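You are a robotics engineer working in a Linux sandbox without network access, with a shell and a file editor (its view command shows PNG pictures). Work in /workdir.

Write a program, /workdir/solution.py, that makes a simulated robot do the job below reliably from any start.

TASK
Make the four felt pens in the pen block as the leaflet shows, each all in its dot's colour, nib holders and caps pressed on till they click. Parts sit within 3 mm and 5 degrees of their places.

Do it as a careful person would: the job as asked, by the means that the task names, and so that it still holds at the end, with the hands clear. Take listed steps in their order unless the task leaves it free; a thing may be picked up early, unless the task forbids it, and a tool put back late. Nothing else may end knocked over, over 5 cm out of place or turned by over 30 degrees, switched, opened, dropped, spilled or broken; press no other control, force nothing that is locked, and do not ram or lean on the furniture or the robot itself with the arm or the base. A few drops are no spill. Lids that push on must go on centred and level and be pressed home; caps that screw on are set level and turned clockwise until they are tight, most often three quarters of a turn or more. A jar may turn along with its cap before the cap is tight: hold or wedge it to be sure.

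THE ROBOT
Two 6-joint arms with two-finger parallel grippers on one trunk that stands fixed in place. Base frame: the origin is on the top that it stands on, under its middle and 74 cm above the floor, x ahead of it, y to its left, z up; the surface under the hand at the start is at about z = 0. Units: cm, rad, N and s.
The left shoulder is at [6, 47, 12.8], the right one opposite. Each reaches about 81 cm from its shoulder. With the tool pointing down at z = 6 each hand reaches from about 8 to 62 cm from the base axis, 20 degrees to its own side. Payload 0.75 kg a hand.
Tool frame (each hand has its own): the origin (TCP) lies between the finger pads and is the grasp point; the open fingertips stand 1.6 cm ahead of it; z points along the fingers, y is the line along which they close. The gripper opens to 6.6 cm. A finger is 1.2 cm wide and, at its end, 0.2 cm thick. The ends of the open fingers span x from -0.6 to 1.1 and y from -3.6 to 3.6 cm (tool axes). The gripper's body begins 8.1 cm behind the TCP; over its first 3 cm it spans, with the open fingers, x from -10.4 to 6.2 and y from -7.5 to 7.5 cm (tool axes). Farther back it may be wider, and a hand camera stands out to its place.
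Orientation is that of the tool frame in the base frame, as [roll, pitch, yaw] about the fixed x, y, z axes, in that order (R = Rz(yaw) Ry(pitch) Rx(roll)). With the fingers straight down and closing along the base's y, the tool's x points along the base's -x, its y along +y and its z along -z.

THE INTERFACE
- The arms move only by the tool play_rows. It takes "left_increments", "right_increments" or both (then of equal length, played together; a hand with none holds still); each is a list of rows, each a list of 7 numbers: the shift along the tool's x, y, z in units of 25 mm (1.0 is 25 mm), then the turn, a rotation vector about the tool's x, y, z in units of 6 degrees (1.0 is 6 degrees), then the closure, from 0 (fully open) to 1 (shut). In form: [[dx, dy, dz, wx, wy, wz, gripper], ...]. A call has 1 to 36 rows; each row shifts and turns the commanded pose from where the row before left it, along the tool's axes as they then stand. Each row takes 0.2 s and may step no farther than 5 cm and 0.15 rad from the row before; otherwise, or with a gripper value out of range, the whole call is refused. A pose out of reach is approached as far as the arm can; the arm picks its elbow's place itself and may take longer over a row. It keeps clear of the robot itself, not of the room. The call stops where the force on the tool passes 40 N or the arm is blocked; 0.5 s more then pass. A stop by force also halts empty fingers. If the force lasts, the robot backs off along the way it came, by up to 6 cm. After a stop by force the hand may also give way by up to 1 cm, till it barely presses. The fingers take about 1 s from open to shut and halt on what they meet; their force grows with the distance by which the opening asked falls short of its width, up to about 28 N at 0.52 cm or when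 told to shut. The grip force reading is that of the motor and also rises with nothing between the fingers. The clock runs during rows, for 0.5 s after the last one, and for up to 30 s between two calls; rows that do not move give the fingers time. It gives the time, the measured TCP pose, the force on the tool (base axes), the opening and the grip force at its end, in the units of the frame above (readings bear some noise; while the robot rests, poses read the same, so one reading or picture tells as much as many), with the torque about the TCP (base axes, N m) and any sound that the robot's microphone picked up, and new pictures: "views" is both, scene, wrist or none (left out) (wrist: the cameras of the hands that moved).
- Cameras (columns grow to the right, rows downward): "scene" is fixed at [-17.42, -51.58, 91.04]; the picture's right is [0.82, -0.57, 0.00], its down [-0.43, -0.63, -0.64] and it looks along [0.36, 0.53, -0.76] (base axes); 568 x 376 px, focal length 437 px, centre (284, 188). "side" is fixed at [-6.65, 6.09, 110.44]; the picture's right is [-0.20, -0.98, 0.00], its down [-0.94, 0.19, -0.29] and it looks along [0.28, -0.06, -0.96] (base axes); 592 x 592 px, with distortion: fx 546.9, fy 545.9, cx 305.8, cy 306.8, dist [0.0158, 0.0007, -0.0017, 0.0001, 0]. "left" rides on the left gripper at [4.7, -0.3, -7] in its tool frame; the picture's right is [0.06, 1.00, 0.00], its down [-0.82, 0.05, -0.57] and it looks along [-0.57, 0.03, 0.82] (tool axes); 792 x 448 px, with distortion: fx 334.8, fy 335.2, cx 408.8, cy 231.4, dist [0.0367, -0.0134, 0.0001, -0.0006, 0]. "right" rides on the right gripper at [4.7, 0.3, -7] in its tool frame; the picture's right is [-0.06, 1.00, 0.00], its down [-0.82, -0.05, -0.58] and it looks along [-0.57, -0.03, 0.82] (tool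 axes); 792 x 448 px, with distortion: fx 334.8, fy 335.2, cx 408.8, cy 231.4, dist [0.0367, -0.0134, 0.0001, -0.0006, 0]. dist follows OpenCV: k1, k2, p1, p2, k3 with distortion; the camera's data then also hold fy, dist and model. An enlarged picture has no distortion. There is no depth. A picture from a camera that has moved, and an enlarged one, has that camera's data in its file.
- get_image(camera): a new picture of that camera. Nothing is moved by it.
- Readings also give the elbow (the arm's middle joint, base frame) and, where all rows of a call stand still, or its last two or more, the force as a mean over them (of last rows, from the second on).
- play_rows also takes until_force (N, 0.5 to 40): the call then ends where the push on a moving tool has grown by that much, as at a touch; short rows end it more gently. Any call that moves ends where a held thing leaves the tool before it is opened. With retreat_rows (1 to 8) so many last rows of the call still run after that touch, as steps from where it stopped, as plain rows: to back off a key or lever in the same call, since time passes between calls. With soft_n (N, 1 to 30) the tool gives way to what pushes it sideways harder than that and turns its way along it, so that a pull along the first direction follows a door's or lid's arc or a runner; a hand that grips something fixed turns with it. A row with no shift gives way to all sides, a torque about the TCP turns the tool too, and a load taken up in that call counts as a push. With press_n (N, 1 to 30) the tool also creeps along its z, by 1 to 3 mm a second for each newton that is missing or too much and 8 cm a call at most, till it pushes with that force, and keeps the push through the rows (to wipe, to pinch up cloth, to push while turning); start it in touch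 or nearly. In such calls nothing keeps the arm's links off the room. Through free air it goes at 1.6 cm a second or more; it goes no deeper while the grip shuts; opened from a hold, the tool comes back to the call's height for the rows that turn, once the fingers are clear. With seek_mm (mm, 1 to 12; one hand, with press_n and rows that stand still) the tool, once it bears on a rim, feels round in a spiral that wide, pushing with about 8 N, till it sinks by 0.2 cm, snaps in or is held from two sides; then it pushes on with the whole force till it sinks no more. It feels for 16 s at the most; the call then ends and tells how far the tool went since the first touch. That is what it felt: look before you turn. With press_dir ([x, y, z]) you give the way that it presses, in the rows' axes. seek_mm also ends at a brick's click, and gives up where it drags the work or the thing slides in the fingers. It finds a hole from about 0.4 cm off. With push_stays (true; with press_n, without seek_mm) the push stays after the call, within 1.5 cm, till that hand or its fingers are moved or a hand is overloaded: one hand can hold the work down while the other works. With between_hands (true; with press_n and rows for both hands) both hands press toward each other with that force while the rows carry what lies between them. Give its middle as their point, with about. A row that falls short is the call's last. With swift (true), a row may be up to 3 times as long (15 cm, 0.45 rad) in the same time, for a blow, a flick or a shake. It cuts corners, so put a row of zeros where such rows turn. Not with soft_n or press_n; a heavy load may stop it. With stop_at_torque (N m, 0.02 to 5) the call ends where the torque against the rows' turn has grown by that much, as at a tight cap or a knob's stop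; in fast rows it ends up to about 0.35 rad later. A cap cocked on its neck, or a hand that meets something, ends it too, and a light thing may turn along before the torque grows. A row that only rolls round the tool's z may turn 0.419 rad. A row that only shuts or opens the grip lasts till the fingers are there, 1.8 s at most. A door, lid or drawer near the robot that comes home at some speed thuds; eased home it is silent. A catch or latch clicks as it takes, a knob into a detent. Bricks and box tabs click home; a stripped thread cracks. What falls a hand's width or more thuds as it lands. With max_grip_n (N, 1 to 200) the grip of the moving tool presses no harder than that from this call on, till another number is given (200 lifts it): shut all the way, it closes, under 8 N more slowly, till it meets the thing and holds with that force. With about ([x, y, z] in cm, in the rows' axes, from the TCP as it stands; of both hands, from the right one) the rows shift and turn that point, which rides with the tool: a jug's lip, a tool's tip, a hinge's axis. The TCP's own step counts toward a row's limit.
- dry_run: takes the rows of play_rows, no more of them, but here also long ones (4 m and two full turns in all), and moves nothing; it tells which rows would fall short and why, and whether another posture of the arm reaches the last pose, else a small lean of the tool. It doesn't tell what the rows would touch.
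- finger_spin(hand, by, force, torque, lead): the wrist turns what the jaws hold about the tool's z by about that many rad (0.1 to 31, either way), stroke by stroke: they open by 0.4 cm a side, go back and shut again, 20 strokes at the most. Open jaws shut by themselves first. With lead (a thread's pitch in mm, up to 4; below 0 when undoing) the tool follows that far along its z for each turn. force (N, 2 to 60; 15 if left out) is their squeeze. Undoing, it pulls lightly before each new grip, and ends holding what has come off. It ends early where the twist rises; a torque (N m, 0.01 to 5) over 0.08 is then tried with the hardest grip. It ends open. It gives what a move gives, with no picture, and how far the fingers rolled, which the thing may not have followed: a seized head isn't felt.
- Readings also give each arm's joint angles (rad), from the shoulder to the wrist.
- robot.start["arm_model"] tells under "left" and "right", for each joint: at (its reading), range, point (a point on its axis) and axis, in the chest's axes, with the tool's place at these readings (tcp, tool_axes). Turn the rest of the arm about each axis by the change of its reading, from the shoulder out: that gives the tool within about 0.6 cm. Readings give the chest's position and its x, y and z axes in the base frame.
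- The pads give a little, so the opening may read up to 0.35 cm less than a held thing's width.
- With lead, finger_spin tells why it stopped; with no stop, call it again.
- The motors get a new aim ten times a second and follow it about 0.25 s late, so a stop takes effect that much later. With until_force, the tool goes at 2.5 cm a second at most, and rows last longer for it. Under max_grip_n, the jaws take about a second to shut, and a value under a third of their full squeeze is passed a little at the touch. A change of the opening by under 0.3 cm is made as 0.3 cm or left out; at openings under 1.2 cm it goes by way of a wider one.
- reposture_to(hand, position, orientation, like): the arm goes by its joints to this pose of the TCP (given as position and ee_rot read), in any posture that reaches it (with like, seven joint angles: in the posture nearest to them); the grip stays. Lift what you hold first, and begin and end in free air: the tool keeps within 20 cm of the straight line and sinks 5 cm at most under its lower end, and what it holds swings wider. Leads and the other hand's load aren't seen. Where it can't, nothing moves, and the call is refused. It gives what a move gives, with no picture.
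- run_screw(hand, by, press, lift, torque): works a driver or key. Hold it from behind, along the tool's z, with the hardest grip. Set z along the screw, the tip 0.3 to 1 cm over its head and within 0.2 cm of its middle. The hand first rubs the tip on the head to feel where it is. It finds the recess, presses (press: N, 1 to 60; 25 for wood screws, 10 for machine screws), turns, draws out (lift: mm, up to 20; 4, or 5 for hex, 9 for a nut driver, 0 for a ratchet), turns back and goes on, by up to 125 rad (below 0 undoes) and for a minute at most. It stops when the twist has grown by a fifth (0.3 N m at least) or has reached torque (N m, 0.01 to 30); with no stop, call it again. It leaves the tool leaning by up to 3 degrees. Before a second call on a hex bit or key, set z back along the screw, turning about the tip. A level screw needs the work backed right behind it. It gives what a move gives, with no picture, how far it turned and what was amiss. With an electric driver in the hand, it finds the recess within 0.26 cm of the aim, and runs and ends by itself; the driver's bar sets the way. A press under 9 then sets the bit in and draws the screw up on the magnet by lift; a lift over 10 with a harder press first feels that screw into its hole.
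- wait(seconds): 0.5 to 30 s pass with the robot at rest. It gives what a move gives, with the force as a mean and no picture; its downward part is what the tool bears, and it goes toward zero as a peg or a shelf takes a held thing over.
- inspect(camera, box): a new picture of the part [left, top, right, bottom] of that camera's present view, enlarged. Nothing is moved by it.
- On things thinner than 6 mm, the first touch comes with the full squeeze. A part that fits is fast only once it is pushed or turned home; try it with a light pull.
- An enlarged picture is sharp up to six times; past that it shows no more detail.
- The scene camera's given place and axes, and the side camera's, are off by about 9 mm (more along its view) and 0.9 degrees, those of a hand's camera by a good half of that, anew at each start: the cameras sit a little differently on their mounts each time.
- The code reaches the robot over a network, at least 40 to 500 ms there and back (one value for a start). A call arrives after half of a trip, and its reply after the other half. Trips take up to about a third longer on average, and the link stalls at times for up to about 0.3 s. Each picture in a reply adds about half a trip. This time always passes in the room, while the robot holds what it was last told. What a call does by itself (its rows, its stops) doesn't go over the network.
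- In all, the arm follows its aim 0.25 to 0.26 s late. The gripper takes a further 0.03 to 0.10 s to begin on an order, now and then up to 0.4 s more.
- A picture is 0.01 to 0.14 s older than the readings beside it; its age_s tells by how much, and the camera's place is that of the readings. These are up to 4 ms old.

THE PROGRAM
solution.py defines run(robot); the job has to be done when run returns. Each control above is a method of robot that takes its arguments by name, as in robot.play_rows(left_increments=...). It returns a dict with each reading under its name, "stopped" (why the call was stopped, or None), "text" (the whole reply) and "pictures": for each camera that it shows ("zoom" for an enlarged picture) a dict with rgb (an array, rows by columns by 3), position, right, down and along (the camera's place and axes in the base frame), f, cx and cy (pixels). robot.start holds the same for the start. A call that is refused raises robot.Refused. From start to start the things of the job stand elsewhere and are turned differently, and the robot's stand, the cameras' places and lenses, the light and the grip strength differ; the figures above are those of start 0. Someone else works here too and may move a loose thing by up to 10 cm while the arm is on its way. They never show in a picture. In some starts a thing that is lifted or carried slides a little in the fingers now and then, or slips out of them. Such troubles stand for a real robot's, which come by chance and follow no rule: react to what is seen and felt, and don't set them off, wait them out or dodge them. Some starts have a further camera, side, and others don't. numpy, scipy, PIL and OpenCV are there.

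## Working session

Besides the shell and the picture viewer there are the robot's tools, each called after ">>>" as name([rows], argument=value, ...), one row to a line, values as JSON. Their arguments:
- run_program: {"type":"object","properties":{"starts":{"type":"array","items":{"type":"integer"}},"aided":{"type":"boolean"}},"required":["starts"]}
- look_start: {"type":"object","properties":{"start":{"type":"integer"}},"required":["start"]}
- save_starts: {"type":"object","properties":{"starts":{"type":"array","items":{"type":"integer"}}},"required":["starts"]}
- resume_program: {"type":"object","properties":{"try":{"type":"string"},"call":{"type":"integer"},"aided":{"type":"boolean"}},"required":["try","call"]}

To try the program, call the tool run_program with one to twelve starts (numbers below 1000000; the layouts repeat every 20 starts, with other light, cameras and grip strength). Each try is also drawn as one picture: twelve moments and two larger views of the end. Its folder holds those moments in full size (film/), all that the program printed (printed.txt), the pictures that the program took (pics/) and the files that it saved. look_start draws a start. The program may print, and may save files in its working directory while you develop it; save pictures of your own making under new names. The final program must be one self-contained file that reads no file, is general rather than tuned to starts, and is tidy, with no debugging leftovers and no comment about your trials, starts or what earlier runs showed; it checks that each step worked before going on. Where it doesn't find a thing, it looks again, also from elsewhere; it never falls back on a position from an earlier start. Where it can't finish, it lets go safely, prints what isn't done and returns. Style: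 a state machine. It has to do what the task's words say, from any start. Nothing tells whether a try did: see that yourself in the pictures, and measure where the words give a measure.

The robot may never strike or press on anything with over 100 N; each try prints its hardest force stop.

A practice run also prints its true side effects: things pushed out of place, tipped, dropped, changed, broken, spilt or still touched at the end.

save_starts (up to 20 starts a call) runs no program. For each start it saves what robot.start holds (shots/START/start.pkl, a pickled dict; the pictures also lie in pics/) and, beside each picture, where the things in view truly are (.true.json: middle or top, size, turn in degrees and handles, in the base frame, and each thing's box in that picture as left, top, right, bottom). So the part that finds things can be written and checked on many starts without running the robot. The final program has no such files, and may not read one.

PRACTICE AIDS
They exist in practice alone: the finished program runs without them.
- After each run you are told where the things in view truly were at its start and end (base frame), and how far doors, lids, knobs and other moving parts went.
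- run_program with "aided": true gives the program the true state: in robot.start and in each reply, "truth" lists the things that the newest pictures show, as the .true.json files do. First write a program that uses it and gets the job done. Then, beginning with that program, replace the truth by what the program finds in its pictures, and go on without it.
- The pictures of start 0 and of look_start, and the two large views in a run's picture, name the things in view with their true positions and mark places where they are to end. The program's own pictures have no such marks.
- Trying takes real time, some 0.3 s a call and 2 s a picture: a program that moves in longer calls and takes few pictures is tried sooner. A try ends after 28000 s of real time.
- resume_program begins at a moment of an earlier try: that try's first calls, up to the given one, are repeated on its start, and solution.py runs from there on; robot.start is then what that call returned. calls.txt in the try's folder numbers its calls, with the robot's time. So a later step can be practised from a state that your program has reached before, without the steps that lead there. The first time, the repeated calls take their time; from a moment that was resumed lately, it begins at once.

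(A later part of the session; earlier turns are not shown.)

```bash
cd /workdir; cat src/c_view.py
```

```text
# ---------------------------------------------------------------- pictures

def camera_pose(picture):
    axes = np.array([picture["right"], picture["down"], picture["along"]]).T
    return frame(from_rotvec(to_rotvec(axes)), picture["position"])


def chroma(rgb):
    """Log ratios red / green and green / blue, which shading leaves nearly unchanged."""
    logs = np.log(rgb + 8.0)
    return logs[..., 0] - logs[..., 1], logs[..., 1] - logs[..., 2]


def tint(rgb, colour):
    """How strongly pixels show a pen colour; above 1 they count as that colour."""
    a, b = chroma(rgb)
    if colour == "red":
        return (a - 0.5 * np.maximum(b, 0)) / 0.35
    if colour == "yellow":
        return (b - 1.2 * np.abs(a - 0.05)) / 0.5
    if colour == "green":
        return np.minimum(-a, 2 * b) / 0.33
    return (-b - 0.3 * np.maximum(a, 0)) / 0.4


def woody(rgb):
    a, b = chroma(rgb)
    return (a > -0.03) & (a < 0.5) & (b > 0.06) & (b < 0.75) & (rgb[..., 0] > 60)


def sample(image, pixels):
    """Interpolated values of an image; zero outside it."""
    flat = pixels.reshape(-1, 2).astype(np.float32)
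    padded = np.pad(flat, ((0, 256 - len(flat) % 256), (0, 0))).reshape(-1, 256, 2)
    values = cv2.remap(image, padded, None, cv2.INTER_LINEAR)
    return values.reshape(padded.size // 2, -1)[:len(flat)].reshape(pixels.shape[:-1]
                                                                    + image.shape[2:])


def blobs(mask, least):
    """Middle, pixel count and box of each connected patch of a mask."""
    _, _, stats, middles = cv2.connectedComponentsWithStats(mask.astype(np.uint8))
    return [(middle, row[4], row[:4]) for middle, row in zip(middles[1:], stats[1:])
            if row[4] >= least]


def finger_slice(z, opening):
    """Corners of the cross-section of the finger on the +y side."""
    back = TIP - z
    low, high = -0.55 - 0.365 * min(back, 6.9), 0.55 + 0.23 * min(back, 5.3) + 0.9 * (back > 6)
    inner, outer = opening / 2 + 0.085 * back, opening / 2 + min(0.15 + 0.44 * back, 2.7)
    return np.array([[x, y, z] for x in (low, high) for y in (inner, outer)])


class View:
    """An undistorted picture from a hand camera, with the arm's state when it was taken."""

    def __init__(self, arm, picture):
        self.arm, self.q, self.opening = arm, arm.q, arm.opening
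        self.rgb = cv2.GaussianBlur(picture["rgb"].astype(np.float32), (0, 0), 0.7)
        self.f = picture["f"]
        self.centre = np.array([picture["cx"], picture["cy"]]) - 0.5
        self.masks = {}
        self.update()
        self.clear = np.zeros(self.rgb.shape[:2], np.uint8)
        self.clear[2:-2, 2:-2] = 1
        finger = np.vstack([finger_slice(z, self.opening) for z in (TIP, -3.7, -5.3)])
        for side in (1, -1):
            corners = self.project(apply(self.tool, finger * [1, side, 1]))
            cv2.fillConvexPoly(self.clear, cv2.convexHull(np.int32(corners)), 0)

    def update(self):
        """Place the picture by the arm's present calibration."""
        self.tool = self.arm.pose(self.q)
        self.pose = self.tool @ self.arm.mount
        self.eye = self.pose[:3, 3]

    def project(self, points, pose=None):
        pose = self.pose if pose is None else pose
        local = (points - pose[:3, 3]) @ pose[:3, :3]
        return self.centre + self.f * local[..., :2] / np.maximum(local[..., 2:], 0.3)

    def ray(self, pixels):
        slopes = (np.asarray(pixels) - self.centre) / self.f
        return slopes @ self.pose[:3, :2].T + self.pose[:3, 2]

    def ground(self, pixels, height):
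        """Where the rays through pixels meet a level plane."""
        rays = self.ray(pixels)
        return self.eye + rays * (height - self.eye[2]) / np.minimum(rays[..., 2:], -1e-3)

    def scale(self, point):
        """Pixels per cm near a point."""
        return self.f / max((point - self.eye) @ self.pose[:3, 2], 1.0)

    def shows(self, points):
        return sample(self.clear, self.project(points)) > 0

    def covers(self, points):
        """Whether points are in the picture, be it in front of the fingers or behind them."""
        pixels = self.project(points)
        return ((pixels > 4) & (pixels < np.array(self.clear.shape[::-1]) - 4)).all(-1)

    def mask(self, colour):
        if colour not in self.masks:
            level = np.clip(tint(self.rgb, colour) * 1.5 - 1, 0, 1) * (self.rgb.max(2) > 22)
            self.masks[colour] = level.astype(np.float32)
        return self.masks[colour]

    def gradients(self, blur):
        """Products of the picture's gradients (xx, 2xy, yy), after a blur in pixels."""
        image = cv2.GaussianBlur(np.sqrt(self.rgb + 4), (0, 0), max(blur, 0.3))
        x, y = cv2.Sobel(image, -1, 1, 0) / 8, cv2.Sobel(image, -1, 0, 1) / 8
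        return np.dstack([(x * x).sum(2), 2 * (x * y).sum(2), (y * y).sum(2)]) * (blur**2 + 1.2)

    def edges(self, pixels, normals, reach, colour=None, sheen=0.0):
        """Offset along each normal to the likeliest edge, and how trustworthy it is.

        With a colour, only edges that have it on the inner side alone are taken; it may begin
        only some pixels (sheen) inside, as glossy parts mirror their surroundings at the rim.
        """
        step = max(0.5, reach / 16)
        along = np.arange(-int(reach / step) - 8, int(reach / step) + 9) * step
        spots = pixels[:, None] + along[:, None] * normals[:, None]
        profile = sample(self.rgb, spots)
        slope = length(profile[:, 10:-6] - profile[:, 6:-10])
        merit = slope / (slope + 40)
        if colour:
            shade = sample(self.mask(colour), spots)
            deep = sample(self.mask(colour), spots[:, 8:-8] - sheen * normals[:, None])
            merit *= np.max([shade[:, 2:-14], shade[:, 5:-11], deep], 0) * (1 - shade[:, 14:-2])
        clear = sample(self.clear, spots)
        merit *= (clear[:, :-16] > 0) & (clear[:, 16:] > 0)
        along = along[8:-8]
        rows = np.arange(len(pixels))[:, None]
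        best = np.argmax(merit * np.exp(-0.5 * (along / reach) ** 2), 1)[:, None]
        near = np.clip(best + np.arange(-3, 4), 0, len(along) - 1)
        peak = slope[rows, near]
        peak = np.maximum(peak - 0.7 * peak.max(1, keepdims=True), 0) + 1e-9
        return (peak * along[near]).sum(1) / peak.sum(1), merit[rows, best][:, 0]


class Chart:
    """A map of the table from several views: 1 where a test holds, -1 where not, 0 unseen."""

    CELL = 0.25
    X, Y = np.arange(-5, 90, CELL), np.arange(-105, 75, CELL)

    def __init__(self, views, height, test, any_view):
        points = np.stack(np.meshgrid(self.X, self.Y, height), -1)[:, :, 0]
        votes, count = np.zeros((2,) + points.shape[:2], np.float32)
        for view in views:
            shown = view.shows(points) & (length(points - view.eye) < 75)
            vote = shown * sample(np.float32(test(view)), view.project(points))
            votes = np.maximum(votes, vote) if any_view else votes + vote
            count += shown
        share = votes if any_view else votes / np.maximum(count, 1)
        self.values = cv2.GaussianBlur((2 * share - 1) * (count > 0), (0, 0), 1.0)

    def at(self, points):
        return sample(self.values, (points[..., :2] - [self.X[0], self.Y[0]]) / self.CELL)

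    def place(self, inside, outside, guess, spans, step):
        """Level pose near (x, y, yaw) that puts some marks where the test holds, others not."""
        for steps in (np.array([step, step, step / 16]), np.array([step, step, step / 16]) / 4):
            x, y, yaw = grid(*[middle + np.arange(-span, span + 1e-6, pace)
                               for middle, span, pace in zip(guess, spans, steps)])
            poses = frame(turn(2, yaw), np.c_[x, y, 0 * x])
            scores = self.at(apply(poses, inside)).mean(1) - self.at(apply(poses, outside)).mean(1)
            best = np.argmax(scores)
            guess, spans = (x[best], y[best], yaw[best]), steps
        return np.array(guess), scores[best] / 2


# ---------------------------------------------------------------- calibration

# Joint offsets, flex of shoulder and elbow, shift and turn of the camera on its mount.
CALIBRATION_DOUBT = np.r_[[0.04] * 6, [1e-3] * 2, [0.5] * 3, [0.012] * 3]
ROW = HOLE_PITCH * np.array([1.5, 0.5, -0.5, -1.5])
BLOCK_MARKS = np.array([[x, y, 0] for x in (-DOT_OFFSET, 0) for y in ROW])


def block_pose(values):
    return frame(turn(2, values[3]), values[:3])


def find_block(view, guess, spans):
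    """The block's place as one view shows it: wood, with four holes and four dots in it."""
    def bright_wood(view):
        wood = woody(view.rgb)
        return wood & (view.rgb[..., 0] > 0.6 * np.percentile(view.rgb[..., 0] * wood, 97))

    x, y = grid([-DOT_OFFSET, 0, 1.5], [-9.2, -HOLE_PITCH, 0, HOLE_PITCH, 9.2])
    others = np.vstack([BLOCK_MARKS, [[-1, -12, 0], [-1, 12, 0]]])
    chart = Chart([view], BLOCK_TOP, bright_wood, True)
    (x, y, yaw), score = chart.place(np.c_[x, y, 0 * x], others, guess, spans, 0.5)
    return np.array([x, y, BLOCK_TOP, yaw]) if score > 0.6 else None


def read_dots(views, block):
    """The colours of the dots, from left to right."""
    dots = apply(block_pose(block), BLOCK_MARKS[:4])
    match = {colour: sum(view.shows(dots) * tint(sample(view.rgb, view.project(dots)), colour)
                         for view in views) for colour in COLOURS}
    return max(itertools.permutations(COLOURS),
               key=lambda order: sum(match[colour][i] for i, colour in enumerate(order)))


def trace_marks(view, block):
    """Exact pixels of the block's dots and holes, from their outlines: indices and pixels."""
    found = {}
    for index, middle in enumerate(apply(block, BLOCK_MARKS)):
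        ring = view.project(middle + (DOT_RADIUS if index < 4 else HOLE_RADIUS) * circle(48))
        normals = unit(np.roll(ring, 1, 0) - np.roll(ring, -1, 0)) @ [[0, 1], [-1, 0]]
        design = np.c_[normals, np.ones(len(ring))]
        shift = np.zeros(3)
        for reach in (0.7, 0.45, 0.25, 0.12):
            pixels = ring + (design @ shift)[:, None] * normals
            offsets, merit = view.edges(pixels, normals, reach * view.scale(middle))
            weight = (merit > 0.25) * 1.0
            shift += robust_solve(design, offsets, weight, np.diag([0.1, 0.1, 1]),
                                  2 * reach)[0]
        if np.mean(weight * (np.abs(offsets) < 0.8)) > 0.75:
            found[index] = view.project(middle) + shift[:2]
    return list(found), np.array(list(found.values()))


def robust_solve(design, misfit, weight, prior, spread, pull=0.0):
    """Linear fit that discounts outliers, under a prior; also gives its information matrix."""
    step = np.zeros(design.shape[1])
    for loose in (4, 2, 1, 1):
        trust = weight / (1 + ((misfit - design @ step) / (loose * spread)) ** 2)
        information = design.T @ (design * trust[:, None]) + prior
        step = np.linalg.solve(information, design.T @ (trust * misfit) + pull)
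    return step, information


def fingertip_corners(opening):
    return np.array([[0.55, side * (opening / 2 + 0.05), TIP] for side in (-1, 1)])


def find_fingertips(views):
    """Slopes of the rays to the near corners of both fingertips, which all views share."""
    view = views[0]
    grey = np.median([view.rgb.mean(2) for view in views], 0)
    dark = grey < (np.median(grey[view.clear == 0]) + np.median(grey[view.clear > 0])) / 2
    dark = cv2.morphologyEx(np.uint8(dark), cv2.MORPH_OPEN, np.ones((3, 3)))
    pixels = np.argwhere(dark)[:, ::-1]
    corners = []
    for side, corner in zip((-1, 1), fingertip_corners(view.opening)):
        near = pixels[length(pixels - view.project(apply(view.tool, corner))) < 55]
        corners.append(near[np.argmax(near @ [-0.7 * side, -1])] + [-0.5 * side, -0.5])
    return (np.array(corners) - view.centre) / view.f


def adjust(sightings, block):
    """Fit the arms' calibration and the block's place to sightings: (view, indices, pixels)."""
    arms = list({view.arm.name: view.arm for view, _, _ in sightings}.values())

    def seen(view, indices, q, values):
        marks = apply(block_pose(values), BLOCK_MARKS[indices])
        return view.project(marks, view.arm.pose(q) @ view.arm.mount).ravel()

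    whiteners = []
    for view, indices, _ in sightings:
        wobble = np.array([seen(view, indices, view.q + 6e-4 * nudge, block)
                           - seen(view, indices, view.q, block) for nudge in np.eye(6)])
        covariance = wobble.T @ wobble + 0.2**2 * np.eye(2 * len(indices))
        whiteners.append(np.linalg.inv(np.linalg.cholesky(covariance)))

    def misfit(values):
        terms = [[(values[2] - BLOCK_TOP) / 0.5]]
        for arm, own in zip(arms, np.split(values[4:], len(arms))):
            arm.calibrate(own)
            corners = apply(inverse(arm.mount), fingertip_corners(FULL_OPENING))
            terms += [own / CALIBRATION_DOUBT,
                      (corners[:, :2] / corners[:, 2:] - arm.fingertips).ravel() / 5e-3]
        for (view, indices, pixels), whitener in zip(sightings, whiteners):
            terms.append(whitener @ (seen(view, indices, view.q, values) - np.ravel(pixels)))
        return np.concatenate(terms)

    start = np.concatenate([block] + [arm.calibration for arm in arms])
    scale = np.concatenate([[1, 1, 1, 0.05]] + [CALIBRATION_DOUBT] * len(arms))
    values = least_squares(misfit, start, x_scale=scale).x
    values = least_squares(misfit, values, x_scale=scale, loss="soft_l1", f_scale=2,
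                           max_nfev=10).x
    misfit(values)
    return values[:4]




def calibrate_on_block(views, block):
    """Trace the block in as many views as possible and adjust. Gives its place and the count."""
    sightings = []
    for view in views:
        view.update()
        place = find_block(view, block[[0, 1, 3]], (5, 5, 0.2))
        if place is not None:
            sightings.append((view, *trace_marks(view, block_pose(place))))
    sightings = [sighting for sighting in sightings if len(sighting[1]) > 4]
    return adjust(sightings, block) if sightings else block, len(sightings)
```

```bash
cd /workdir; cat src/d_parts.py src/e_world.py
```

```text
# ---------------------------------------------------------------- parts

# Each part as stacked frusta from its lower end: bottom, top, both radii, coloured or white.
SHAPES = {
    "barrel": np.array([[0, 8.1, 1, 1, 1], [8.1, 8.9, 0.826, 0.826, 1]]),
    "core": np.array([[0, 9.72, 0.6, 0.6, 1], [9.72, 9.8, 0.6, 0.52, 1]]),
    "holder": np.array([[0, 1.58, 1, 1, 1], [1.58, 2.47, 0.822, 0.822, 1],
                        [2.47, 3.58, 0.822, 0.423, 1], [3.58, 3.95, 0.292, 0.292, 1],
                        [3.95, 4.48, 0.292, 0.08, 1]]),
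    "cap": np.array([[0, 3.775, 1.05, 1.035, 1], [3.775, 3.92, 0.965, 0.965, 0],
                     [3.92, 4.025, 0.965, 0.86, 0]])}
BORE = (8.9, 0.70)


class Part:
    """A pen part; its pose has the origin at the lower end and z along the axis."""

    def __init__(self, kind, colour, pose):
        self.kind, self.colour, self.pose = kind, colour, pose
        self.shape = SHAPES[kind]
        self.height, self.radius = self.shape[-1, 1], self.shape[0, 2]
        self.key, self.long = (kind, colour), kind in LONG

    def __str__(self):
        return f"{self.colour} {self.kind}"

    def copy(self, pose=None):
        return Part(self.kind, self.colour, self.pose if pose is None else pose)

    def flipped(self):
        """The part end for end, with its coloured length in the same place."""
        coloured = self.shape[self.shape[:, 4] > 0, 1].max()
        return self.copy(self.pose @ frame(turn(0, np.pi), coloured * UP))

    def at(self, height):
        return self.pose[:3, 3] + height * self.axis

    @property
    def axis(self):
        return self.pose[:3, 2]

    @property
    def middle(self):
        return self.at(self.height / 2)

    @property
    def ends(self):
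        return np.array([self.at(0), self.at(self.height)])

    @property
    def standing(self):
        return abs(self.axis[2]) > 0.85

    def distance(self, points):
        return Rod(self.at(0), self.axis, self.height, self.radius).distance(points)

    def spheres(self):
        """The part as spheres in its own frame."""
        heights = np.linspace(0.4, self.height - 0.4, int(self.height / 0.7))
        return np.array([[0, 0, height, self.radius] for height in heights])

    def hits(self, eye, points):
        """Where rays from the eye meet the part (1 is at the points), and if it is coloured there."""
        start = apply(inverse(self.pose), eye)
        rays = ((points - eye) @ self.pose[:3, :3])[:, None]
        bottom, top, below, above, coloured = self.shape.T
        taper = (above - below) / (top - bottom)
        rise = np.where(np.abs(rays[..., 2]) < 1e-9, 1e-9, rays[..., 2])
        entry, leave = (bottom - start[2]) / rise, (top - start[2]) / rise
        radius, growth = below + taper * (start[2] - bottom), taper * rise
        a = (rays[..., :2] ** 2).sum(-1) - growth**2
        b = rays[..., :2] @ start[:2] - radius * growth
        nearest = np.clip(-b / a, np.minimum(entry, leave), np.maximum(entry, leave))
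        t = np.array([entry, leave, nearest])
        inside = (a * t**2 + 2 * b * t + start[:2] @ start[:2] < radius**2) & (t > 0)
        depth = np.where(inside, t, np.inf).min(0)
        return depth.min(1), np.isfinite(depth.min(1)) & (coloured[depth.argmin(1)] > 0)

    def lines(self, eye, spacing):
        """Points on all rings and side lines, and directions across them as seen from the eye."""
        x, y, z = apply(inverse(self.pose), eye)
        points, tangents = [], []
        rings = {*map(tuple, self.shape[:, [0, 2]]), *map(tuple, self.shape[:, [1, 3]])}
        for height, radius in sorted(rings) + [BORE] * (self.kind == "barrel"):
            ring = circle(int(6.3 * radius / spacing) + 3)
            points.append(radius * ring + height * UP)
            tangents.append(np.cross(UP, ring))
        for bottom, top, below, above, _ in self.shape:
            cosine = (below + (above - below) * (z - bottom) / (top - bottom)) / np.hypot(x, y)
            for side in (1, -1) if abs(cosine) < 1 else ():
                ray = turn(2, np.arctan2(y, x) + side * np.arccos(cosine))[:, 0]
                a, b = below * ray + bottom * UP, above * ray + top * UP
                line = np.linspace(a, b, int((top - bottom) / spacing) + 2)[1:-1]
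                points.append(line)
                tangents.append(np.tile(b - a, (len(line), 1)))
        points = apply(self.pose, np.vstack(points))
        return points, unit(np.cross(np.vstack(tangents) @ self.pose[:3, :3].T, points - eye))

    def visible_lines(self, eye, others, spacing=0.15):
        """The lines that neither the part itself nor others hide."""
        points, normals = self.lines(eye, spacing)
        own = np.maximum(*(self.hits(eye, points + side * 0.008 * normals)[0] for side in (1, -1)))
        keep = own > 1 - 0.05 / length(points - eye)
        for other in others:
            keep &= other.hits(eye, points)[0] > 1 - 0.15 / length(points - eye)
        return points[keep], normals[keep]

    def outline(self, view, others=(), spacing=0.15):
        """Points on the coloured region's visible border, bar thin rims, and outward directions."""
        eye, thin = view.eye, min(2.5 / view.scale(self.middle), 0.2)
        points, normals = self.lines(eye, spacing)
        before, behind = (self.hits(eye, points + side * 0.008 * normals)[1] for side in (1, -1))
        normals[before] *= -1
        keep = (before != behind) & self.hits(eye, points - thin * normals)[1]
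        points, normals = points[keep], normals[keep]
        for other in others:
            depth, coloured = other.hits(eye, points + 0.05 * normals)
            keep = (depth > 1) & ~(coloured & (other.colour == self.colour))
            points, normals = points[keep], normals[keep]
        return points, normals


def neighbours(part, others):
    return [other for other in others
            if other.key != part.key and length(other.middle - part.middle) < 20]


def trace(part, view, reach, others, floor):
    """Outline points of a part, their outward directions, the edge's offset in cm and its merit."""
    points, normals = part.outline(view, others)
    keep = view.shows(points) & (points[:, 2] > floor)
    points, normals = points[keep], normals[keep]
    if len(points) < 8:
        return None
    pixels = view.project(points)
    outward = (view.project(points + 0.01 * normals) - pixels) / 0.01
    scale = view.scale(part.middle)
    offsets, merit = view.edges(pixels, unit(outward), max(reach * scale, 1.5), part.colour,
                                0.28 * scale)
    return points, normals, offsets / length(outward), merit


def agreement(part, views, others, floor):
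    """Share of a part's outline that the views bear out; each view may be off by a small shift."""
    borne, total = 0.0, 1e-9
    for view in views:
        traced = trace(part, view, 0.5, others, floor)
        if traced:
            _, normals, offsets, merit = traced
            scale = view.scale(part.middle)
            slack, sharp = 0.06 + 0.5 / scale, merit > 0.1
            shift, _ = robust_solve(normals, offsets, sharp / len(sharp), 0.04 * np.eye(3), slack)
            borne += scale**2 * np.sum(sharp & (np.abs(offsets - normals @ shift) < slack))
            total += scale**2 * len(sharp)
    return borne / total


def refine(part, views, doubt, others=(), reach=0.5, floor=-1.0, pivot=None):
    """Fit a part's pose to its outlines, and give their agreement.

    doubt holds the expected errors of its present pose: three shifts of the pivot (a height
    on the part) and two turns, in the part's own axes.
    """
    others = neighbours(part, others)
    pivot = part.height / 2 if pivot is None else pivot
    turned = np.kron(np.eye(2), part.pose[:3, :3])
    prior = turned @ np.diag(1 / np.r_[doubt, 1e-3] ** 2) @ turned.T
    moved = np.zeros(6)
    for reach in np.geomspace(reach, 0.15, 4):
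        design, misfit, weight = [], [], []
        for view in views:
            traced = trace(part, view, reach, others, floor)
            if traced:
                points, normals, offsets, merit = traced
                design.append(np.c_[normals, np.cross(points - part.at(pivot), normals)])
                misfit.append(offsets)
                noise = 0.01 + 0.4 / view.scale(part.middle)
                weight.append(np.clip(merit * 4 - 0.3, 0, 1) * 0.06 / noise**2)
        if not design:
            return 0.0
        step, _ = robust_solve(np.vstack(design), np.hstack(misfit), np.hstack(weight), prior,
                               reach / 3, -prior @ moved)
        moved += step
        rotation = from_rotvec(step[3:]) @ part.pose[:3, :3]
        part.pose = frame(rotation, part.at(pivot) + step[:3] - pivot * rotation[:, 2])
    return agreement(part, views, others, floor)


def line_strength(view, gradients, points, normals, moves):
    """How clearly a view has edges along some lines, summed, for each of many small moves."""
    x, y = unit(view.project(points + 0.01 * normals) - view.project(points)).T
    products = sample(gradients, view.project(apply(moves, points)))
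    across, along = (np.sqrt(np.maximum((products * np.stack(weights, 1)).sum(-1), 0))
                     for weights in ((x * x, x * y, y * y), (y * y, -x * y, x * x)))
    edge = np.maximum(across - along, 0)
    return (edge / (edge + 0.3)).sum(-1)


def sharpen(part, views, doubt, pivot, others=(), floor=-1.0, held=False):
    """Fit a part to close views by all its lines, creases too, in an annealed random search.

    doubt is as for refine. A held part is given in the tool frame. Returns the mean strength
    of the lines and the number of points on them.
    """
    random = np.random.default_rng(0)
    others, doubt = neighbours(part, others), np.array(doubt)
    anchor, back = part.pose @ frame(origin=pivot * UP), frame(origin=-pivot * UP)

    def moves(values):
        return frame(turn(0, values[..., 3]) @ turn(1, values[..., 4]), values[..., :3])

    best = np.zeros((1, 5))
    for spread in (0.3, 0.15, 0.08, 0.04, 0.02, 0.01):
        sights, designs = [], []
        for view in views:
            start = (view.tool if held else frame()) @ anchor @ moves(best[0])
            points, normals = part.copy(start @ back).visible_lines(view.eye, others)
            keep = (points[:, 2] > floor) & (view.covers(points) if held else view.shows(points))
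            if keep.sum() > 8:
                sights.append((view, start, points[keep], normals[keep]))
                local, across = apply(inverse(start), points[keep]), normals[keep] @ start[:3, :3]
                designs.append(np.c_[across, np.cross(local, across)[:, :2]])
        if not sights:
            return 0.0, 0
        design = np.vstack(designs)
        information = design.T @ design / len(design) / spread**2 + np.diag(1 / (1.5 * doubt) ** 2)
        noise = random.multivariate_normal(np.zeros(5), np.linalg.inv(information), 700)
        tries = np.vstack([best, best[random.integers(len(best), size=700)] + noise])
        strength = sum(line_strength(
            view, view.gradients(0.22 * spread * view.scale(start[:3, 3])), points, normals,
            start @ inverse(moves(best[0])) @ moves(tries) @ inverse(start))
            for view, start, points, normals in sights) / len(design)
        order = np.argsort(0.004 * ((tries / doubt) ** 2).sum(1) - strength)
        best = tries[order[:12]]
    part.pose = anchor @ moves(best.mean(0)) @ back
    return strength[order[0]], len(design)


def stances(kind, colour, floor, headings=24):
    """Ways in which a part may rest on a floor, with its middle over the origin."""
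    part = Part(kind, colour, None)
    yield part.copy(frame(origin=UP * (BOARD_TOP if part.long else floor)))
    dip = 0.19 if kind == "holder" else 0.0
    for heading in np.arange(headings) * 2 * np.pi / headings:
        rotation = turn(2, heading) @ turn(1, np.pi / 2 + dip)
        foot = -rotation[:, 2] * [1, 1, 0] * part.height / 2
        yield part.copy(frame(rotation, foot + (floor + part.radius + 1.5 * dip) * UP))


def contrast(view, part, shifts):
    """How well a part's outline divides its colour from the rest, for shifts in pixels."""
    points, normals = part.outline(view, spacing=0.35)
    keep = points[:, 2] > sunk(part)
    inner, outer = (view.project(points[keep] + side * 0.16 * normals[keep]) + shifts[:, None]
                    for side in (-1, 1))
    mask, clear = view.mask(part.colour), sample(view.clear, outer)
    gain = ((sample(mask, inner) - sample(mask, outer)) * clear).sum(1)
    return gain / np.maximum(clear.sum(1), max(0.75 * keep.sum(), 1))


def candidates(view, colour, kinds, known, floors):
    """The likeliest poses, standing and lying, for each new patch of a colour in a view.

    floors(view, pixel) gives the heights of the surfaces that a part seen there may rest on.
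    """
    mask = np.uint8(view.mask(colour) * view.clear > 0.3)
    for part in known:
        if part.colour == colour and view.shows(part.ends).any():
            rims = np.vstack([end + (part.radius + 0.3) * circle(8) @ part.pose[:3, :3].T
                              for end in part.ends])
            cv2.fillConvexPoly(mask, cv2.convexHull(np.int32(view.project(rims))), 0)
    for middle, area, box in blobs(mask, 40):
        spot = view.ground(middle, 2.0)
        scale = view.scale(spot)
        if area < 1.5 * scale**2 or length(spot - view.eye) > 65:
            continue
        shifts = np.stack(grid(*[np.arange(-half, half, 0.22 * scale) for half in box[2:] / 2]), 1)
        shifts = np.vstack([[0, 0], shifts[sample(mask, middle + shifts) > 0]])
        best = {}
        for part in itertools.chain(*[stances(kind, colour, floor)
                                      for kind in kinds for floor in floors(view, middle)]):
            anchor = part.height * (0.8 if part.standing and part.long else 0.5)
            height = part.at(anchor)[2]
            part.pose = shifted(part.pose, view.ground(middle, height) - part.at(anchor))
            scores = contrast(view, part, shifts)
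            if scores.max() > best.get((part.kind, part.standing), (0.25,))[0]:
                spot = view.ground(middle + shifts[scores.argmax()], height)
                part.pose = shifted(part.pose, spot - part.at(anchor))
                best[part.kind, part.standing] = scores.max(), part
        yield from (part for _, part in best.values())


def wrong_way_round(cap, views):
    """Whether a cap's white end is at the other end than its pose has it."""
    def whiteness(part, view):
        toward = unit(view.eye - part.middle)
        spot = part.at(3.95) + 0.7 * unit(toward - (toward @ part.axis) * part.axis)
        if toward @ part.axis < -0.4 or not view.shows(spot):
            return 30.0
        pixel = view.project(spot)
        return sample(view.rgb, pixel).min() * (1 - sample(view.mask(cap.colour), pixel))

    return sum(whiteness(cap.flipped(), view) - whiteness(cap, view) - 5 for view in views) > 0


def sunk(part):
    """Height below which a part is hidden, if it stands in the rack or the block."""
    return BLOCK_TOP + 0.2 if part.standing and part.long else 0.0


def runs_on(part, views, others):
    """Whether a part's colour goes on past one of its ends, as it does on something longer."""
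    beyond = np.array([part.at(-1.5), part.at(part.height + 1.5)])
    votes = np.zeros(2)
    for view in views:
        free = view.shows(beyond)
        for solid in [part] + neighbours(part, others):
            free &= np.isinf(solid.hits(view.eye, beyond)[0])
        votes += free * (sample(view.mask(part.colour), view.project(beyond)) - 0.5)
    return votes.max() > 0


def confirm(part, views, others):
    """Fit a candidate to all views that show its place; gives it and how well it agrees."""
    views = [view for view in views
             if view.shows(part.middle) and length(part.middle - view.eye) < 60]
    doubt = (0.5, 0.5, 0.5, 0.02, 0.02) if part.standing else (0.6, 0.5, 0.5, 0.25, 0.1)
    score = refine(part, views, doubt, others, 0.6, sunk(part))
    if part.kind == "cap" and wrong_way_round(part, views):
        part = part.flipped()
        score = refine(part, views, doubt, others)
    return part, score * (len(views) > 1 and (part.long or not runs_on(part, views, others)))
# ---------------------------------------------------------------- clearance and paths

def filled(low, high, radius=0.9):
    """Spheres (x, y, z, radius) that fill a box."""
    inset = 0.6 * radius
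    axes = [np.linspace(a + inset, b - inset, int((b - a - 2 * inset) / (1.6 * radius)) + 2)
            for a, b in zip(low, high)]
    return np.pad(np.stack(grid(*axes), 1), ((0, 0), (0, 1)), constant_values=radius)


HAND_BODY = np.vstack([
    filled([-2.2, -7.6, -10.1], [1.9, 7.6, -7.4]),
    filled([-3.9, -2.6, -13.5], [3.0, 2.6, -8.9], 1.6),
    filled([-11.5, -2.4, -14.0], [-6.2, 2.4, -10.1], 1.2),
    [[-5.2, 0, -12.4, 2.0], [5.1, 0, -8.25, 1.35], [3.0, 0, -8.6, 0.9]],
    [[0, 0, z, 3.6] for z in (-15.0, -17.5, -20.0)]])


def hand_spheres(opening, load=None):
    """The hand, and what it holds, as spheres in the tool frame."""
    spheres = [HAND_BODY] if load is None else [HAND_BODY, load]
    for z in (TIP, 1.1, 0.5, -0.3, -1.2, -2.3, -3.7, -5.3, -6.5):
        corners = finger_slice(z, opening)
        points = np.vstack([corners, (corners[:2] + corners[2:]) / 2])
        spheres += [np.c_[points * [1, side, 1], np.full(6, 0.04 * (TIP - z))] for side in (1, -1)]
    return np.vstack(spheres)


class Box:
    def __init__(self, pose, low, high):
        self.floor, self.table = high[2] <= BOARD_TOP, high[2] <= 0
        self.pose = pose @ frame(origin=np.add(low, high) / 2)
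        self.half = np.subtract(high, low) / 2

    def distance(self, points):
        beyond = np.abs((points - self.pose[:3, 3]) @ self.pose[:3, :3]) - self.half
        return length(np.maximum(beyond, 0)) + np.minimum(beyond.max(-1), 0)


class Rod:
    def __init__(self, foot, axis, height, radius):
        self.foot, self.axis, self.height, self.radius = np.array(foot), axis, height, radius

    def distance(self, points):
        away = points - self.foot
        along = away @ self.axis
        across = np.sqrt(np.maximum((away * away).sum(-1) - along**2, 0)) - self.radius
        along = np.abs(along - self.height / 2) - self.height / 2
        return (np.hypot(np.maximum(along, 0), np.maximum(across, 0))
                + np.minimum(np.maximum(along, across), 0))


def clearance(obstacles, poses, spheres, enough=6.0):
    """Smallest gap between the spheres and the obstacles, for each pose, up to a cap."""
    points = apply(poses, spheres[:, :3])
    gap = np.full(len(poses), enough)
    reach = (length(spheres[:, :3] - [0, 0, -8]) + spheres[:, 3]).max()
    middles = apply(poses, [0, 0, -8.0])
    for obstacle in obstacles:
        near = obstacle.distance(middles) - reach < gap
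        if near.any():
            gap[near] = np.minimum(gap[near],
                                   (obstacle.distance(points[near]) - spheres[:, 3]).min(1))
    return gap


def find_path(arm, goal, obstacles, spheres):
    """Corners of a clear path in joint space, as short and plain as possible."""
    ends = np.array([arm.q, goal])
    gaps = clearance(obstacles, arm.pose(ends), spheres)
    least_room = min(arm.room(ends).min(), 0) - 0.01

    def clear(corners, slope, slack):
        """The gap asked for grows with the distance from the ends, at the given slope."""
        path = polyline(corners, 0.025)
        needed = np.minimum((gaps + slope * np.abs(path[:, None] - ends).max(-1)).min(1), 3.0)
        return (arm.room(path).min() > least_room
                and (clearance(obstacles, arm.pose(path), spheres, 3.0) > needed - slack).all())

    def exits(q):
        """Ways into the open: upward, back along the fingers, and on to the folded arm."""
        pose = arm.pose(q)
        ways = [[q]] + [[q, arm.solve(shifted(pose, rise * UP))] for rise in (4, 8, 14)]
        back = shifted(pose, -4 * pose[:3, 2])
        ways += [[q, arm.solve(back), arm.solve(shifted(back, rise * UP))] for rise in (2, 8)]
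        return ways + [way + [np.r_[way[-1][0], FOLDED, way[-1][3:]]] for way in ways]

    for demands in ((4.0, 0.15), (1.5, 0.4), (0.5, 0.8)):
        first, last = ([way for way in exits(q) if clear(way, *demands)] for q in ends)
        pairs = sorted(itertools.product(first, last), key=lambda pair: length(
            np.diff(pair[0] + pair[1][::-1], axis=0) * [3, 3, 3, 1, 1, 0.5]).sum())
        for out, home in pairs:
            if clear([out[-1], home[-1]], *demands):
                return out[1:] + home[::-1]
    return None


def viewpoints(arm, target, distance, obstacles, spheres, rolls=(0, np.pi), gap=3.0, slope=0.17):
    """Reachable joint readings that show a point from a distance, and their lines of sight.

    The point lies at a slope above the camera's axis.
    """
    rotations = hand_rotation(*grid(np.arange(24) * np.pi / 12, np.radians([0, 15, 30, 45, 60]),
                                    rolls))
    sight = apply(arm.mount, distance * unit(np.array([0, -slope, 1])))
    poses = frame(rotations, target - rotations @ sight)
    q = arm.solve(poses)
    good = arm.room(q) > 0.03
    q, poses = q[good], poses[good]
    good = clearance(obstacles, poses, spheres, gap) >= gap
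    return q[good], unit(target - apply(poses[good], arm.mount[:3, 3]))
```

```bash
cd /workdir; cat src/e2_room.py src/f_plan.py src/g_cell.py
```

```text
# ---------------------------------------------------------------- the room

def level_pose(place):
    return frame(turn(2, place[2]), [place[0], place[1], 0])


def border(half_x, half_y):
    """Points round a level rectangle."""
    x, y = grid(np.linspace(-half_x, half_x, 8), np.linspace(-half_y, half_y, 12))
    return np.c_[x, y, 0 * x][(np.abs(x) == half_x) | (np.abs(y) == half_y)]


def table_chart(views):
    """Where the bare, greenish table top shows; each camera has its own colour cast."""
    def greenness(view):
        return cv2.GaussianBlur(-chroma(view.rgb)[0], (0, 0), 1.0)

    usual = {}
    for view in views:
        values = greenness(view)[view.clear > 0]
        usual.setdefault(view.arm, []).append(np.percentile(values[values < 0.3], 72))
    return Chart(views, 0.0, lambda view: np.abs(greenness(view) - 0.04
                                                 - np.median(usual[view.arm])) < 0.09, True)


class Room:
    """What stands on and round the table besides the parts."""

    LATTICE = np.stack(grid([-3.5, 3.5], [-7.5, -2.5, 2.5, 7.5], [0.0]), 1)

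    def __init__(self, arms):
        self.fixed = [Box(frame(), [-50, -150, -9], [150, 150, 0]),
                      Rod([0, 0, 0], UP, 90, 4.0), Rod([0, 0, 0], UP, 12, 6.0)]
        for arm in arms:
            foot = arm.base[:3, 3] * [1, 1, 0]
            self.fixed += [Rod(foot, UP, 2.5, 10.8), Rod(foot, UP, 18, 7.5)]
        self.block = self.mat = self.rack = self.leaflet = self.walls = self.chart = None

    def map(self, views):
        """Find rack, mat, leaflet and walls by the patches of table that they cover."""
        chart = self.chart = table_chart(views)
        x, y = self.block[:2]

        def board(side, before):
            place, score = chart.place(border(7.4, 11.4), border(5.8, 9.8), (x, y + side, 0),
                                       (17, 17, 0.75), 1)
            return place if score > 0.55 else before

        self.rack, self.mat = board(31, self.rack), board(-33, self.mat)
        if self.mat is not None:
            steep = [view for view in views if length(view.eye[:2] - self.mat[:2]) < view.eye[2]]
            pegs = Chart(steep, PEG_TOP, lambda view: woody(view.rgb), False)
            around = (self.LATTICE[:, None] + 1.1 * circle(6)).reshape(-1, 3)
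            place, score = pegs.place(self.LATTICE, around, self.mat, (0.8, 0.8, 0.1), 0.2)
            self.mat = place if score > 0.15 else self.mat
        inner, outer = border(4, 20.2) + [4.8, 0, 0], border(5, 21.8) + [4.2, 0, 0]
        place, score = chart.place(outer[outer[:, 0] < 8], inner, (x + 19, y - 2, 0),
                                   (12, 16, 0.45), 1)
        self.leaflet = place if score > 0.55 else self.leaflet
        bare = chart.values > 0.5
        far, side = bare.sum(0) * chart.CELL > 12, bare.sum(1) * chart.CELL > 12
        self.walls = chart.X[far].max(), chart.Y[side].min()

    def leaflet_solid(self):
        face = level_pose(self.leaflet) @ frame(turn(1, LEAFLET_LEAN))
        return Box(face, [-0.3, -21.3, -5], [17, 21.3, 31])

    def obstacles(self):
        """Solids for all of this; generous ones for what has not been found yet."""
        solids = list(self.fixed)
        y = -5.0 if self.block is None else self.block[1]
        if self.block is not None:
            block = level_pose(self.block[[0, 1, 3]])
            solids += [Box(block, [-3.9, -10.3, 0], [2.5, 10.3, BLOCK_TOP]),
                       Box(block, [-4.6, -10.8, 0], [4.0, 10.8, 0.9])]
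        if self.rack is None:
            solids.append(Box(frame(), [14, y + 14, 0], [44, y + 55, 11]))
        else:
            solids.append(Box(level_pose(self.rack), [-6.6, -10.6, 0], [6.6, 10.6, RACK_TOP]))
        if self.mat is None:
            solids.append(Box(frame(), [8, y - 60, 0], [44, y + 20, 5]))
        else:
            mat = level_pose(self.mat)
            solids.append(Box(mat, [-7, -10.7, 0], [7, 10.7, BOARD_TOP]))
            solids += [Rod(foot, UP, PEG_TOP, 0.6) for foot in apply(mat, self.LATTICE)]
        if self.leaflet is None:
            solids.append(Box(frame(turn(1, LEAFLET_LEAN), [41, 0, 0]), [0, -60, -9], [20, 50, 32]))
        else:
            solids.append(self.leaflet_solid())
        far, side = self.walls or (66, y - 66)
        return solids + [Box(frame(), [far - 1, -150, 0], [150, 150, 150]),
                         Box(frame(), [-50, -150, 0], [150, side + 1, 150])]

    def floors(self, view, pixel):
        """Heights on which a part seen at a pixel may rest; none on a dot or the leaflet."""
        dots = apply(block_pose(self.block), BLOCK_MARKS[:4])
        sight = np.linspace(view.eye, view.ground(pixel, 2.0), 30)
        if (length(dots - view.ground(pixel, BLOCK_TOP)).min() < 0.7 or self.leaflet is not None
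                and self.leaflet_solid().distance(sight).min() < 0):
            return []
        for place, top, half in ((self.block[[0, 1, 3]], BLOCK_TOP, (3.9, 10.3)),
                                 (self.rack, RACK_TOP, (6.6, 10.6)), (self.mat, BOARD_TOP, (7, 11))):
            if place is not None:
                spot = apply(inverse(level_pose(place)), view.ground(pixel, top + 1))
                if (np.abs(spot[:2]) < half).all():
                    return [top] if top == BOARD_TOP else [top, 0.0]
        return [0.0]


# ---------------------------------------------------------------- grasps

GRIP_HEIGHTS = {"barrel": (7.0, 6.0, 5.0), "core": (8.9, 8.0), "holder": (1.15, 0.85, 1.5),
                "cap": (2.3, 1.6, 3.0, 1.0)}
SPARE_OPENING = 1.0


class Hold:
    """A way of holding a part: the tool's pose in the part's frame, and how bad a choice it is.

    The fingers close along the part's y, at a height on it, and lean away from its axis.
    """

    def __init__(self, arm, height, lean, roll, depth, cost):
        rotation = hand_rotation(0.0, np.radians(lean), roll)
        self.pose = frame(rotation, height * UP - depth * rotation[:, 2])
        self.arm, self.height, self.lean, self.roll, self.cost = arm, height, lean, roll, cost
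        self.style = arm.name, lean, roll


def holds(arm, part, leans):
    depths = (GRIP_DEPTH,) if part.standing else (1.4, 1.55) if part.kind == "core" else (1.05, 1.3)
    for (rank, height), lean, roll, depth in itertools.product(
            enumerate(GRIP_HEIGHTS[part.kind]), leans, (0, np.pi), depths):
        if lean % 180 or not roll:
            yield Hold(arm, height, lean, roll, depth, 0.3 * rank + 2 * (depth - depths[0]))


def fitting_holds(arm, part):
    """Holds for putting a part in its pen: the camera should see its lower end, from high up."""
    for hold in holds(arm, part, (0, 15, 25, 35, 45, 55, 65, 78)):
        row = arm.pixels(hold.pose, np.zeros(3))[0][1]
        steepness = unit(apply(hold.pose, arm.mount[:3, 3]))[2]
        hold.cost += (hold.lean / 50) ** 2 + 2.5 * (1 - steepness)
        if part.long:
            hold.cost += 3.0 * (steepness > 0.972) + 1.0 * (row > 215)
        if 20 < row < 400:
            yield hold


def tool_poses(part, choices, obstacles, rise):
    """The best tool pose for each of one arm's holds on a part, and its cost (infinite if none).

    The hand has to be able to back off along its fingers, and to rise by so much.
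    """
    arm = choices[0].arm
    headings = np.radians(np.arange(0, 360, 10) if part.standing else [0, -8, 8])
    below = part.pose[2, :2]
    headings += 0 if part.standing else np.arctan2(-below[1], -below[0])
    poses = part.pose @ frame(turn(2, headings)) @ np.array([hold.pose for hold in choices])[:, None]
    way = np.array([shifted(poses, -back * poses[..., :3, 2]) for back in (0, 1.5, 3, 5.5)]
                   + [shifted(poses, share * rise * UP) for share in (0.4, 1)])
    q = arm.solve(way)
    room = arm.room(q).min(0)
    cost = np.where((room > 0.03) & (np.ptp(q, axis=0).max(-1) < 0.8) & (poses[..., 2, 2] < 0),
                    0.15 / (np.abs(room) + 0.1) + 0.5 * np.abs(np.sin(q[0, ..., 3])), np.inf)
    cost += 3 * np.abs(headings - headings[0]) * (not part.standing)
    good = np.isfinite(cost)
    if good.any():
        spheres = hand_spheres(2 * part.radius + SPARE_OPENING)
        floors = [solid for solid in obstacles if getattr(solid, "floor", False)]
        others = [solid for solid in obstacles if solid not in floors]
        height = clearance(floors, poses[good], spheres, 0.4)
        cost[good] += np.where(height > 0, 6 * (0.4 - height), np.inf)
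        good = np.isfinite(cost)
        gap = np.min([clearance(others, pose[good], spheres, 2.0) for pose in way], 0)
        cost[good] += np.where(gap > -0.3, 0.25 / (np.maximum(gap, 0) + 0.1)
                               - 12 * np.minimum(gap, 0), np.inf)
    return poses[np.arange(len(choices)), cost.argmin(1)], cost.min(1)


# ---------------------------------------------------------------- the work cell

# Where to look from: arm, place relative to the block, distance and line of sight.
STATIONS = [("left", (0, 31), 34, (0.4, 0.2, -1)), ("left", (0, 31), 34, (-0.1, -0.3, -1)),
            ("left", (14, 12), 34, (0.5, -0.1, -1)), ("left", (-4, 4), 32, (0.1, -0.4, -1)),
            ("right", (14, -12), 36, (0.4, 0.1, -1)), ("right", (-8, -20), 36, (0, 0, -1)),
            ("right", (0, -34), 32, (0.3, 0.2, -1)), ("right", (0, -42), 36, (-0.1, 0, -1)),
            ("right", (18, -38), 36, (0.4, 0, -1)),
            ("right", (8, -55), 36, (0.2, -0.3, -1)), ("right", (22, -50), 36, (0.5, -0.2, -1)),
            ("right", (-12, -5), 34, (0, 0.3, -1)), ("right", (8, 0), 30, (0, 0.3, -1)),
            ("right", (22, -25), 34, (0.3, 0.3, -1)), ("right", (-8, -45), 34, (-0.3, 0, -1)),
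            ("left", (0, 35), 30, (0.5, -0.3, -1)), ("left", (-12, 10), 34, (0, -0.3, -1)),
            ("left", (0, 22), 32, (0.1, -0.5, -1)), ("left", (15, 35), 36, (0.3, 0, -1)),
            ("left", (-14, 22), 34, (-0.2, -0.2, -1)), ("left", (24, 22), 36, (0.4, -0.2, -1))]
FIRST_STATIONS = 9

# Heights over the barrel's foot: of each part's lower end when it is home, of the rim that
# this end has to pass, and of the top of what is there before it.
SEAT = {"barrel": 0.0, "core": 0.35, "holder": 8.1, "cap": 9.68}
RIM = {"barrel": 3.0, "core": 8.9, "holder": 8.9, "cap": 10.9}
TOP = {"barrel": 3.0, "core": 8.9, "holder": 10.15, "cap": 12.58}


class Cell:
    """The arms and all that is known of the table: moving about, looking and planning."""

    def __init__(self, robot):
        self.arms = {name: Arm(robot, name) for name in ("left", "right")}
        self.room = Room(self.arms.values())
        self.dots = COLOURS
        self.views, self.finds, self.examined = [], [], []
        self.loose, self.seated = {}, {}
        self.failures, self.detours = Counter(), Counter()
        self.part = self.hold = self.in_hand = None

    def parts(self):
        return list(self.loose.values()) + list(self.seated.values())

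    def missing(self):
        return [key for key in itertools.product(KINDS, COLOURS)
                if key not in self.loose and key not in self.seated]

    def pen(self, colour):
        """Where the foot of a colour's barrel belongs."""
        hole = apply(block_pose(self.room.block), BLOCK_MARKS[4 + self.dots.index(colour)])
        return hole - RIM["barrel"] * UP

    def seat(self, part):
        return part.copy(frame(origin=self.pen(part.colour) + SEAT[part.kind] * UP))

    def held(self, pose=None):
        """The part in the fingers, at the present tool pose or at another."""
        return self.part.copy((self.hold.arm.pose() if pose is None else pose) @ self.in_hand)

    def obstacles(self, arm, around=None):
        """What an arm has to keep off, except a part that it works on and the pen under that."""
        other, = (other for other in self.arms.values() if other is not arm)
        hand = other.pose(PARKED)
        parts = [part for part in self.parts() if around is None or part.key != around.key
                 and (part.colour != around.colour or length((part.middle - around.middle)[:2]) > 1)]
        return self.room.obstacles() + [Rod(hand[:3, 3], -hand[:3, 2], 25, 12)] + parts

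    def spheres(self, arm):
        if self.in_hand is None or arm is not self.hold.arm:
            return hand_spheres(arm.opening)
        load = self.part.spheres()
        return hand_spheres(arm.opening, np.c_[apply(self.in_hand, load[:, :3]), load[:, 3]])

    def travel(self, arm, goal):
        """Take an arm to joint readings along a clear path, the other arm waiting at its side."""
        for other in self.arms.values():
            if other is not arm and goal is not PARKED and np.abs(other.q - PARKED).max() > 0.1:
                self.travel(other, PARKED)
        path = find_path(arm, goal, self.obstacles(arm), self.spheres(arm))
        if path is None:
            raise Setback(f"the {arm.name} arm has no clear path")
        arm.sweep(path)

    def look_at(self, arm, target, distance, sight, span=None):
        """A picture of a place, along a line of sight as near to the given one as can be.

        With a span, it is enlarged to show so much round the place, well above the fingers.
        """
        target = np.array(target, float)
        q, lines = viewpoints(arm, target, distance, self.obstacles(arm), self.spheres(arm),
                              slope=0.36 if span else 0.17)
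        if not len(q):
            return None
        cost = (np.arccos(np.clip(lines @ unit(np.array(sight, float)), -1, 1))
                + 0.06 * np.abs(q - arm.q).sum(1) + 0.08 * np.abs(q[:, 3]))
        self.travel(arm, q[np.argmin(cost)])
        self.views.append(arm.look(target[None], span) if span else arm.look())
        return self.views[-1]

    def visit(self, station, aside):
        name, place, distance, sight = station
        target = np.r_[self.room.block[:2] + place, 2] + aside
        self.look_at(self.arms[name], target, distance, np.add(sight, aside / 12))

    def search(self, views, witnesses):
        """Look for missing parts in some views and check them in others."""
        for group, view, colour in itertools.product((LONG, SHORT), views, COLOURS):
            kinds = [kind for kind in group if (kind, colour) in self.missing()]
            guesses = candidates(view, colour, kinds, self.parts(), self.room.floors)
            self.finds += [confirm(part, witnesses, self.parts()) for part in guesses]
            self.accept(0.58)

    def open_finds(self, least_score):
        """Finds of parts that are still missing, where no other part is; the best first."""
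        for part, score in sorted(self.finds, key=lambda find: -find[1]):
            if (score > least_score and part.key in self.missing()
                    and all(other.distance(part.middle) > 0.3 for other in self.parts())):
                yield part

    def accept(self, least_score):
        for part in self.open_finds(least_score):
            self.loose[part.key] = part

    def look_closer(self):
        """Settle doubtful finds by enlarged views, except at places already examined."""
        for part in self.open_finds(0.3):
            if len(self.examined) < 8 and all(length(part.middle - place) > 3
                                              for place in self.examined):
                self.examined.append(part.middle)
                arm = self.arms["left" if part.middle[1] > self.room.block[1] else "right"]
                views = [self.look_at(arm, part.middle, 27, sight, 3 + part.height / 2)
                         for sight in ((0.7, 0.4, -1), (-0.1, -0.7, -1), (-0.1, 0.7, -1))]
                views = [view for view in views if view]
                self.search(views, views)
                note("closer", part, part.middle, part.key in self.loose)

    def options(self, part, choices, rise=4.0):
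        """Those of some holds that work on a part where it is: cost and tool pose for each."""
        found = {}
        for arm in self.arms.values():
            own = [hold for hold in choices if hold.arm is arm]
            if own:
                poses, costs = tool_poses(part, own, self.obstacles(arm, part), rise)
                found.update({hold: (cost, pose) for hold, cost, pose in zip(own, costs, poses)
                              if np.isfinite(cost)})
        return found

    def seat_options(self, part, choices):
        return self.options(self.seat(part), choices, TOP[part.kind] - SEAT[part.kind] + 1.5)

    def best_hold(self, part, *ends):
        """The cheapest hold that is among the options at all ends of a way: cost and hold."""
        costs = [(hold.cost + 2 * self.failures[part.key, hold.style]
                  + sum(end[hold][0] for end in ends), hold)
                 for hold in ends[0] if all(hold in end for end in ends)]
        return min(costs, key=lambda pair: pair[0], default=(np.inf, None))

    def direct_way(self, part):
        """Cheapest way to carry a part straight to its seat: cost, hold and tool pose."""
        picks = self.options(part, [hold for arm in self.arms.values()
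                                    for hold in fitting_holds(arm, part)])
        cost, hold = self.best_hold(part, picks, self.seat_options(part, picks))
        return cost, hold, hold and picks[hold][1]

    def free_spots(self, part):
        """Places on the bare table where a part could wait, well apart from each other."""
        x, y = grid(np.arange(12, 46, 2.0), self.room.block[1] + np.arange(-32, 32, 2.0))
        spots = np.c_[x, y, 0 * x + 1.5]
        solids = self.obstacles(self.arms["left"], part)
        gap = np.min([solid.distance(spots) + 5 * getattr(solid, "table", False)
                      - getattr(solid, "floor", False) for solid in solids], 0)
        gap = np.where(self.room.chart.at(spots) > 0, gap, 0) - part.height / 2
        merit = np.minimum(gap, 4) - 0.1 * length(spots[:, :2] - self.room.block[:2])
        for _ in range(8):
            best = np.argmax(np.where(gap > 0.8, merit, -np.inf))
            if gap[best] > 0.8:
                yield spots[best] * [1, 1, 0]
            gap[length(spots - spots[best]) < 8] = 0

    def detour(self, part, picks):
        """Cheapest way to lay a part down so that it can go to its seat: cost, hold and place."""
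        rests = list(stances(part.kind, part.colour, 0.0, 12))[part.long:]
        seats = self.seat_options(part, [hold for arm in self.arms.values()
                                         for hold in fitting_holds(arm, rests[-1])])
        best = np.inf, None, None
        for spot in self.free_spots(part):
            for rest in rests:
                rest = rest.copy(shifted(rest.pose, spot))
                cost, hold = self.best_hold(part, picks, self.options(rest, picks))
                if cost < best[0]:
                    cost += self.best_hold(part, self.options(rest, seats), seats)[0]
                    best = min(best, (cost, hold, rest), key=lambda way: way[0])
            if best[0] < 6 + self.best_hold(part, picks)[0]:
                break
        return best
```

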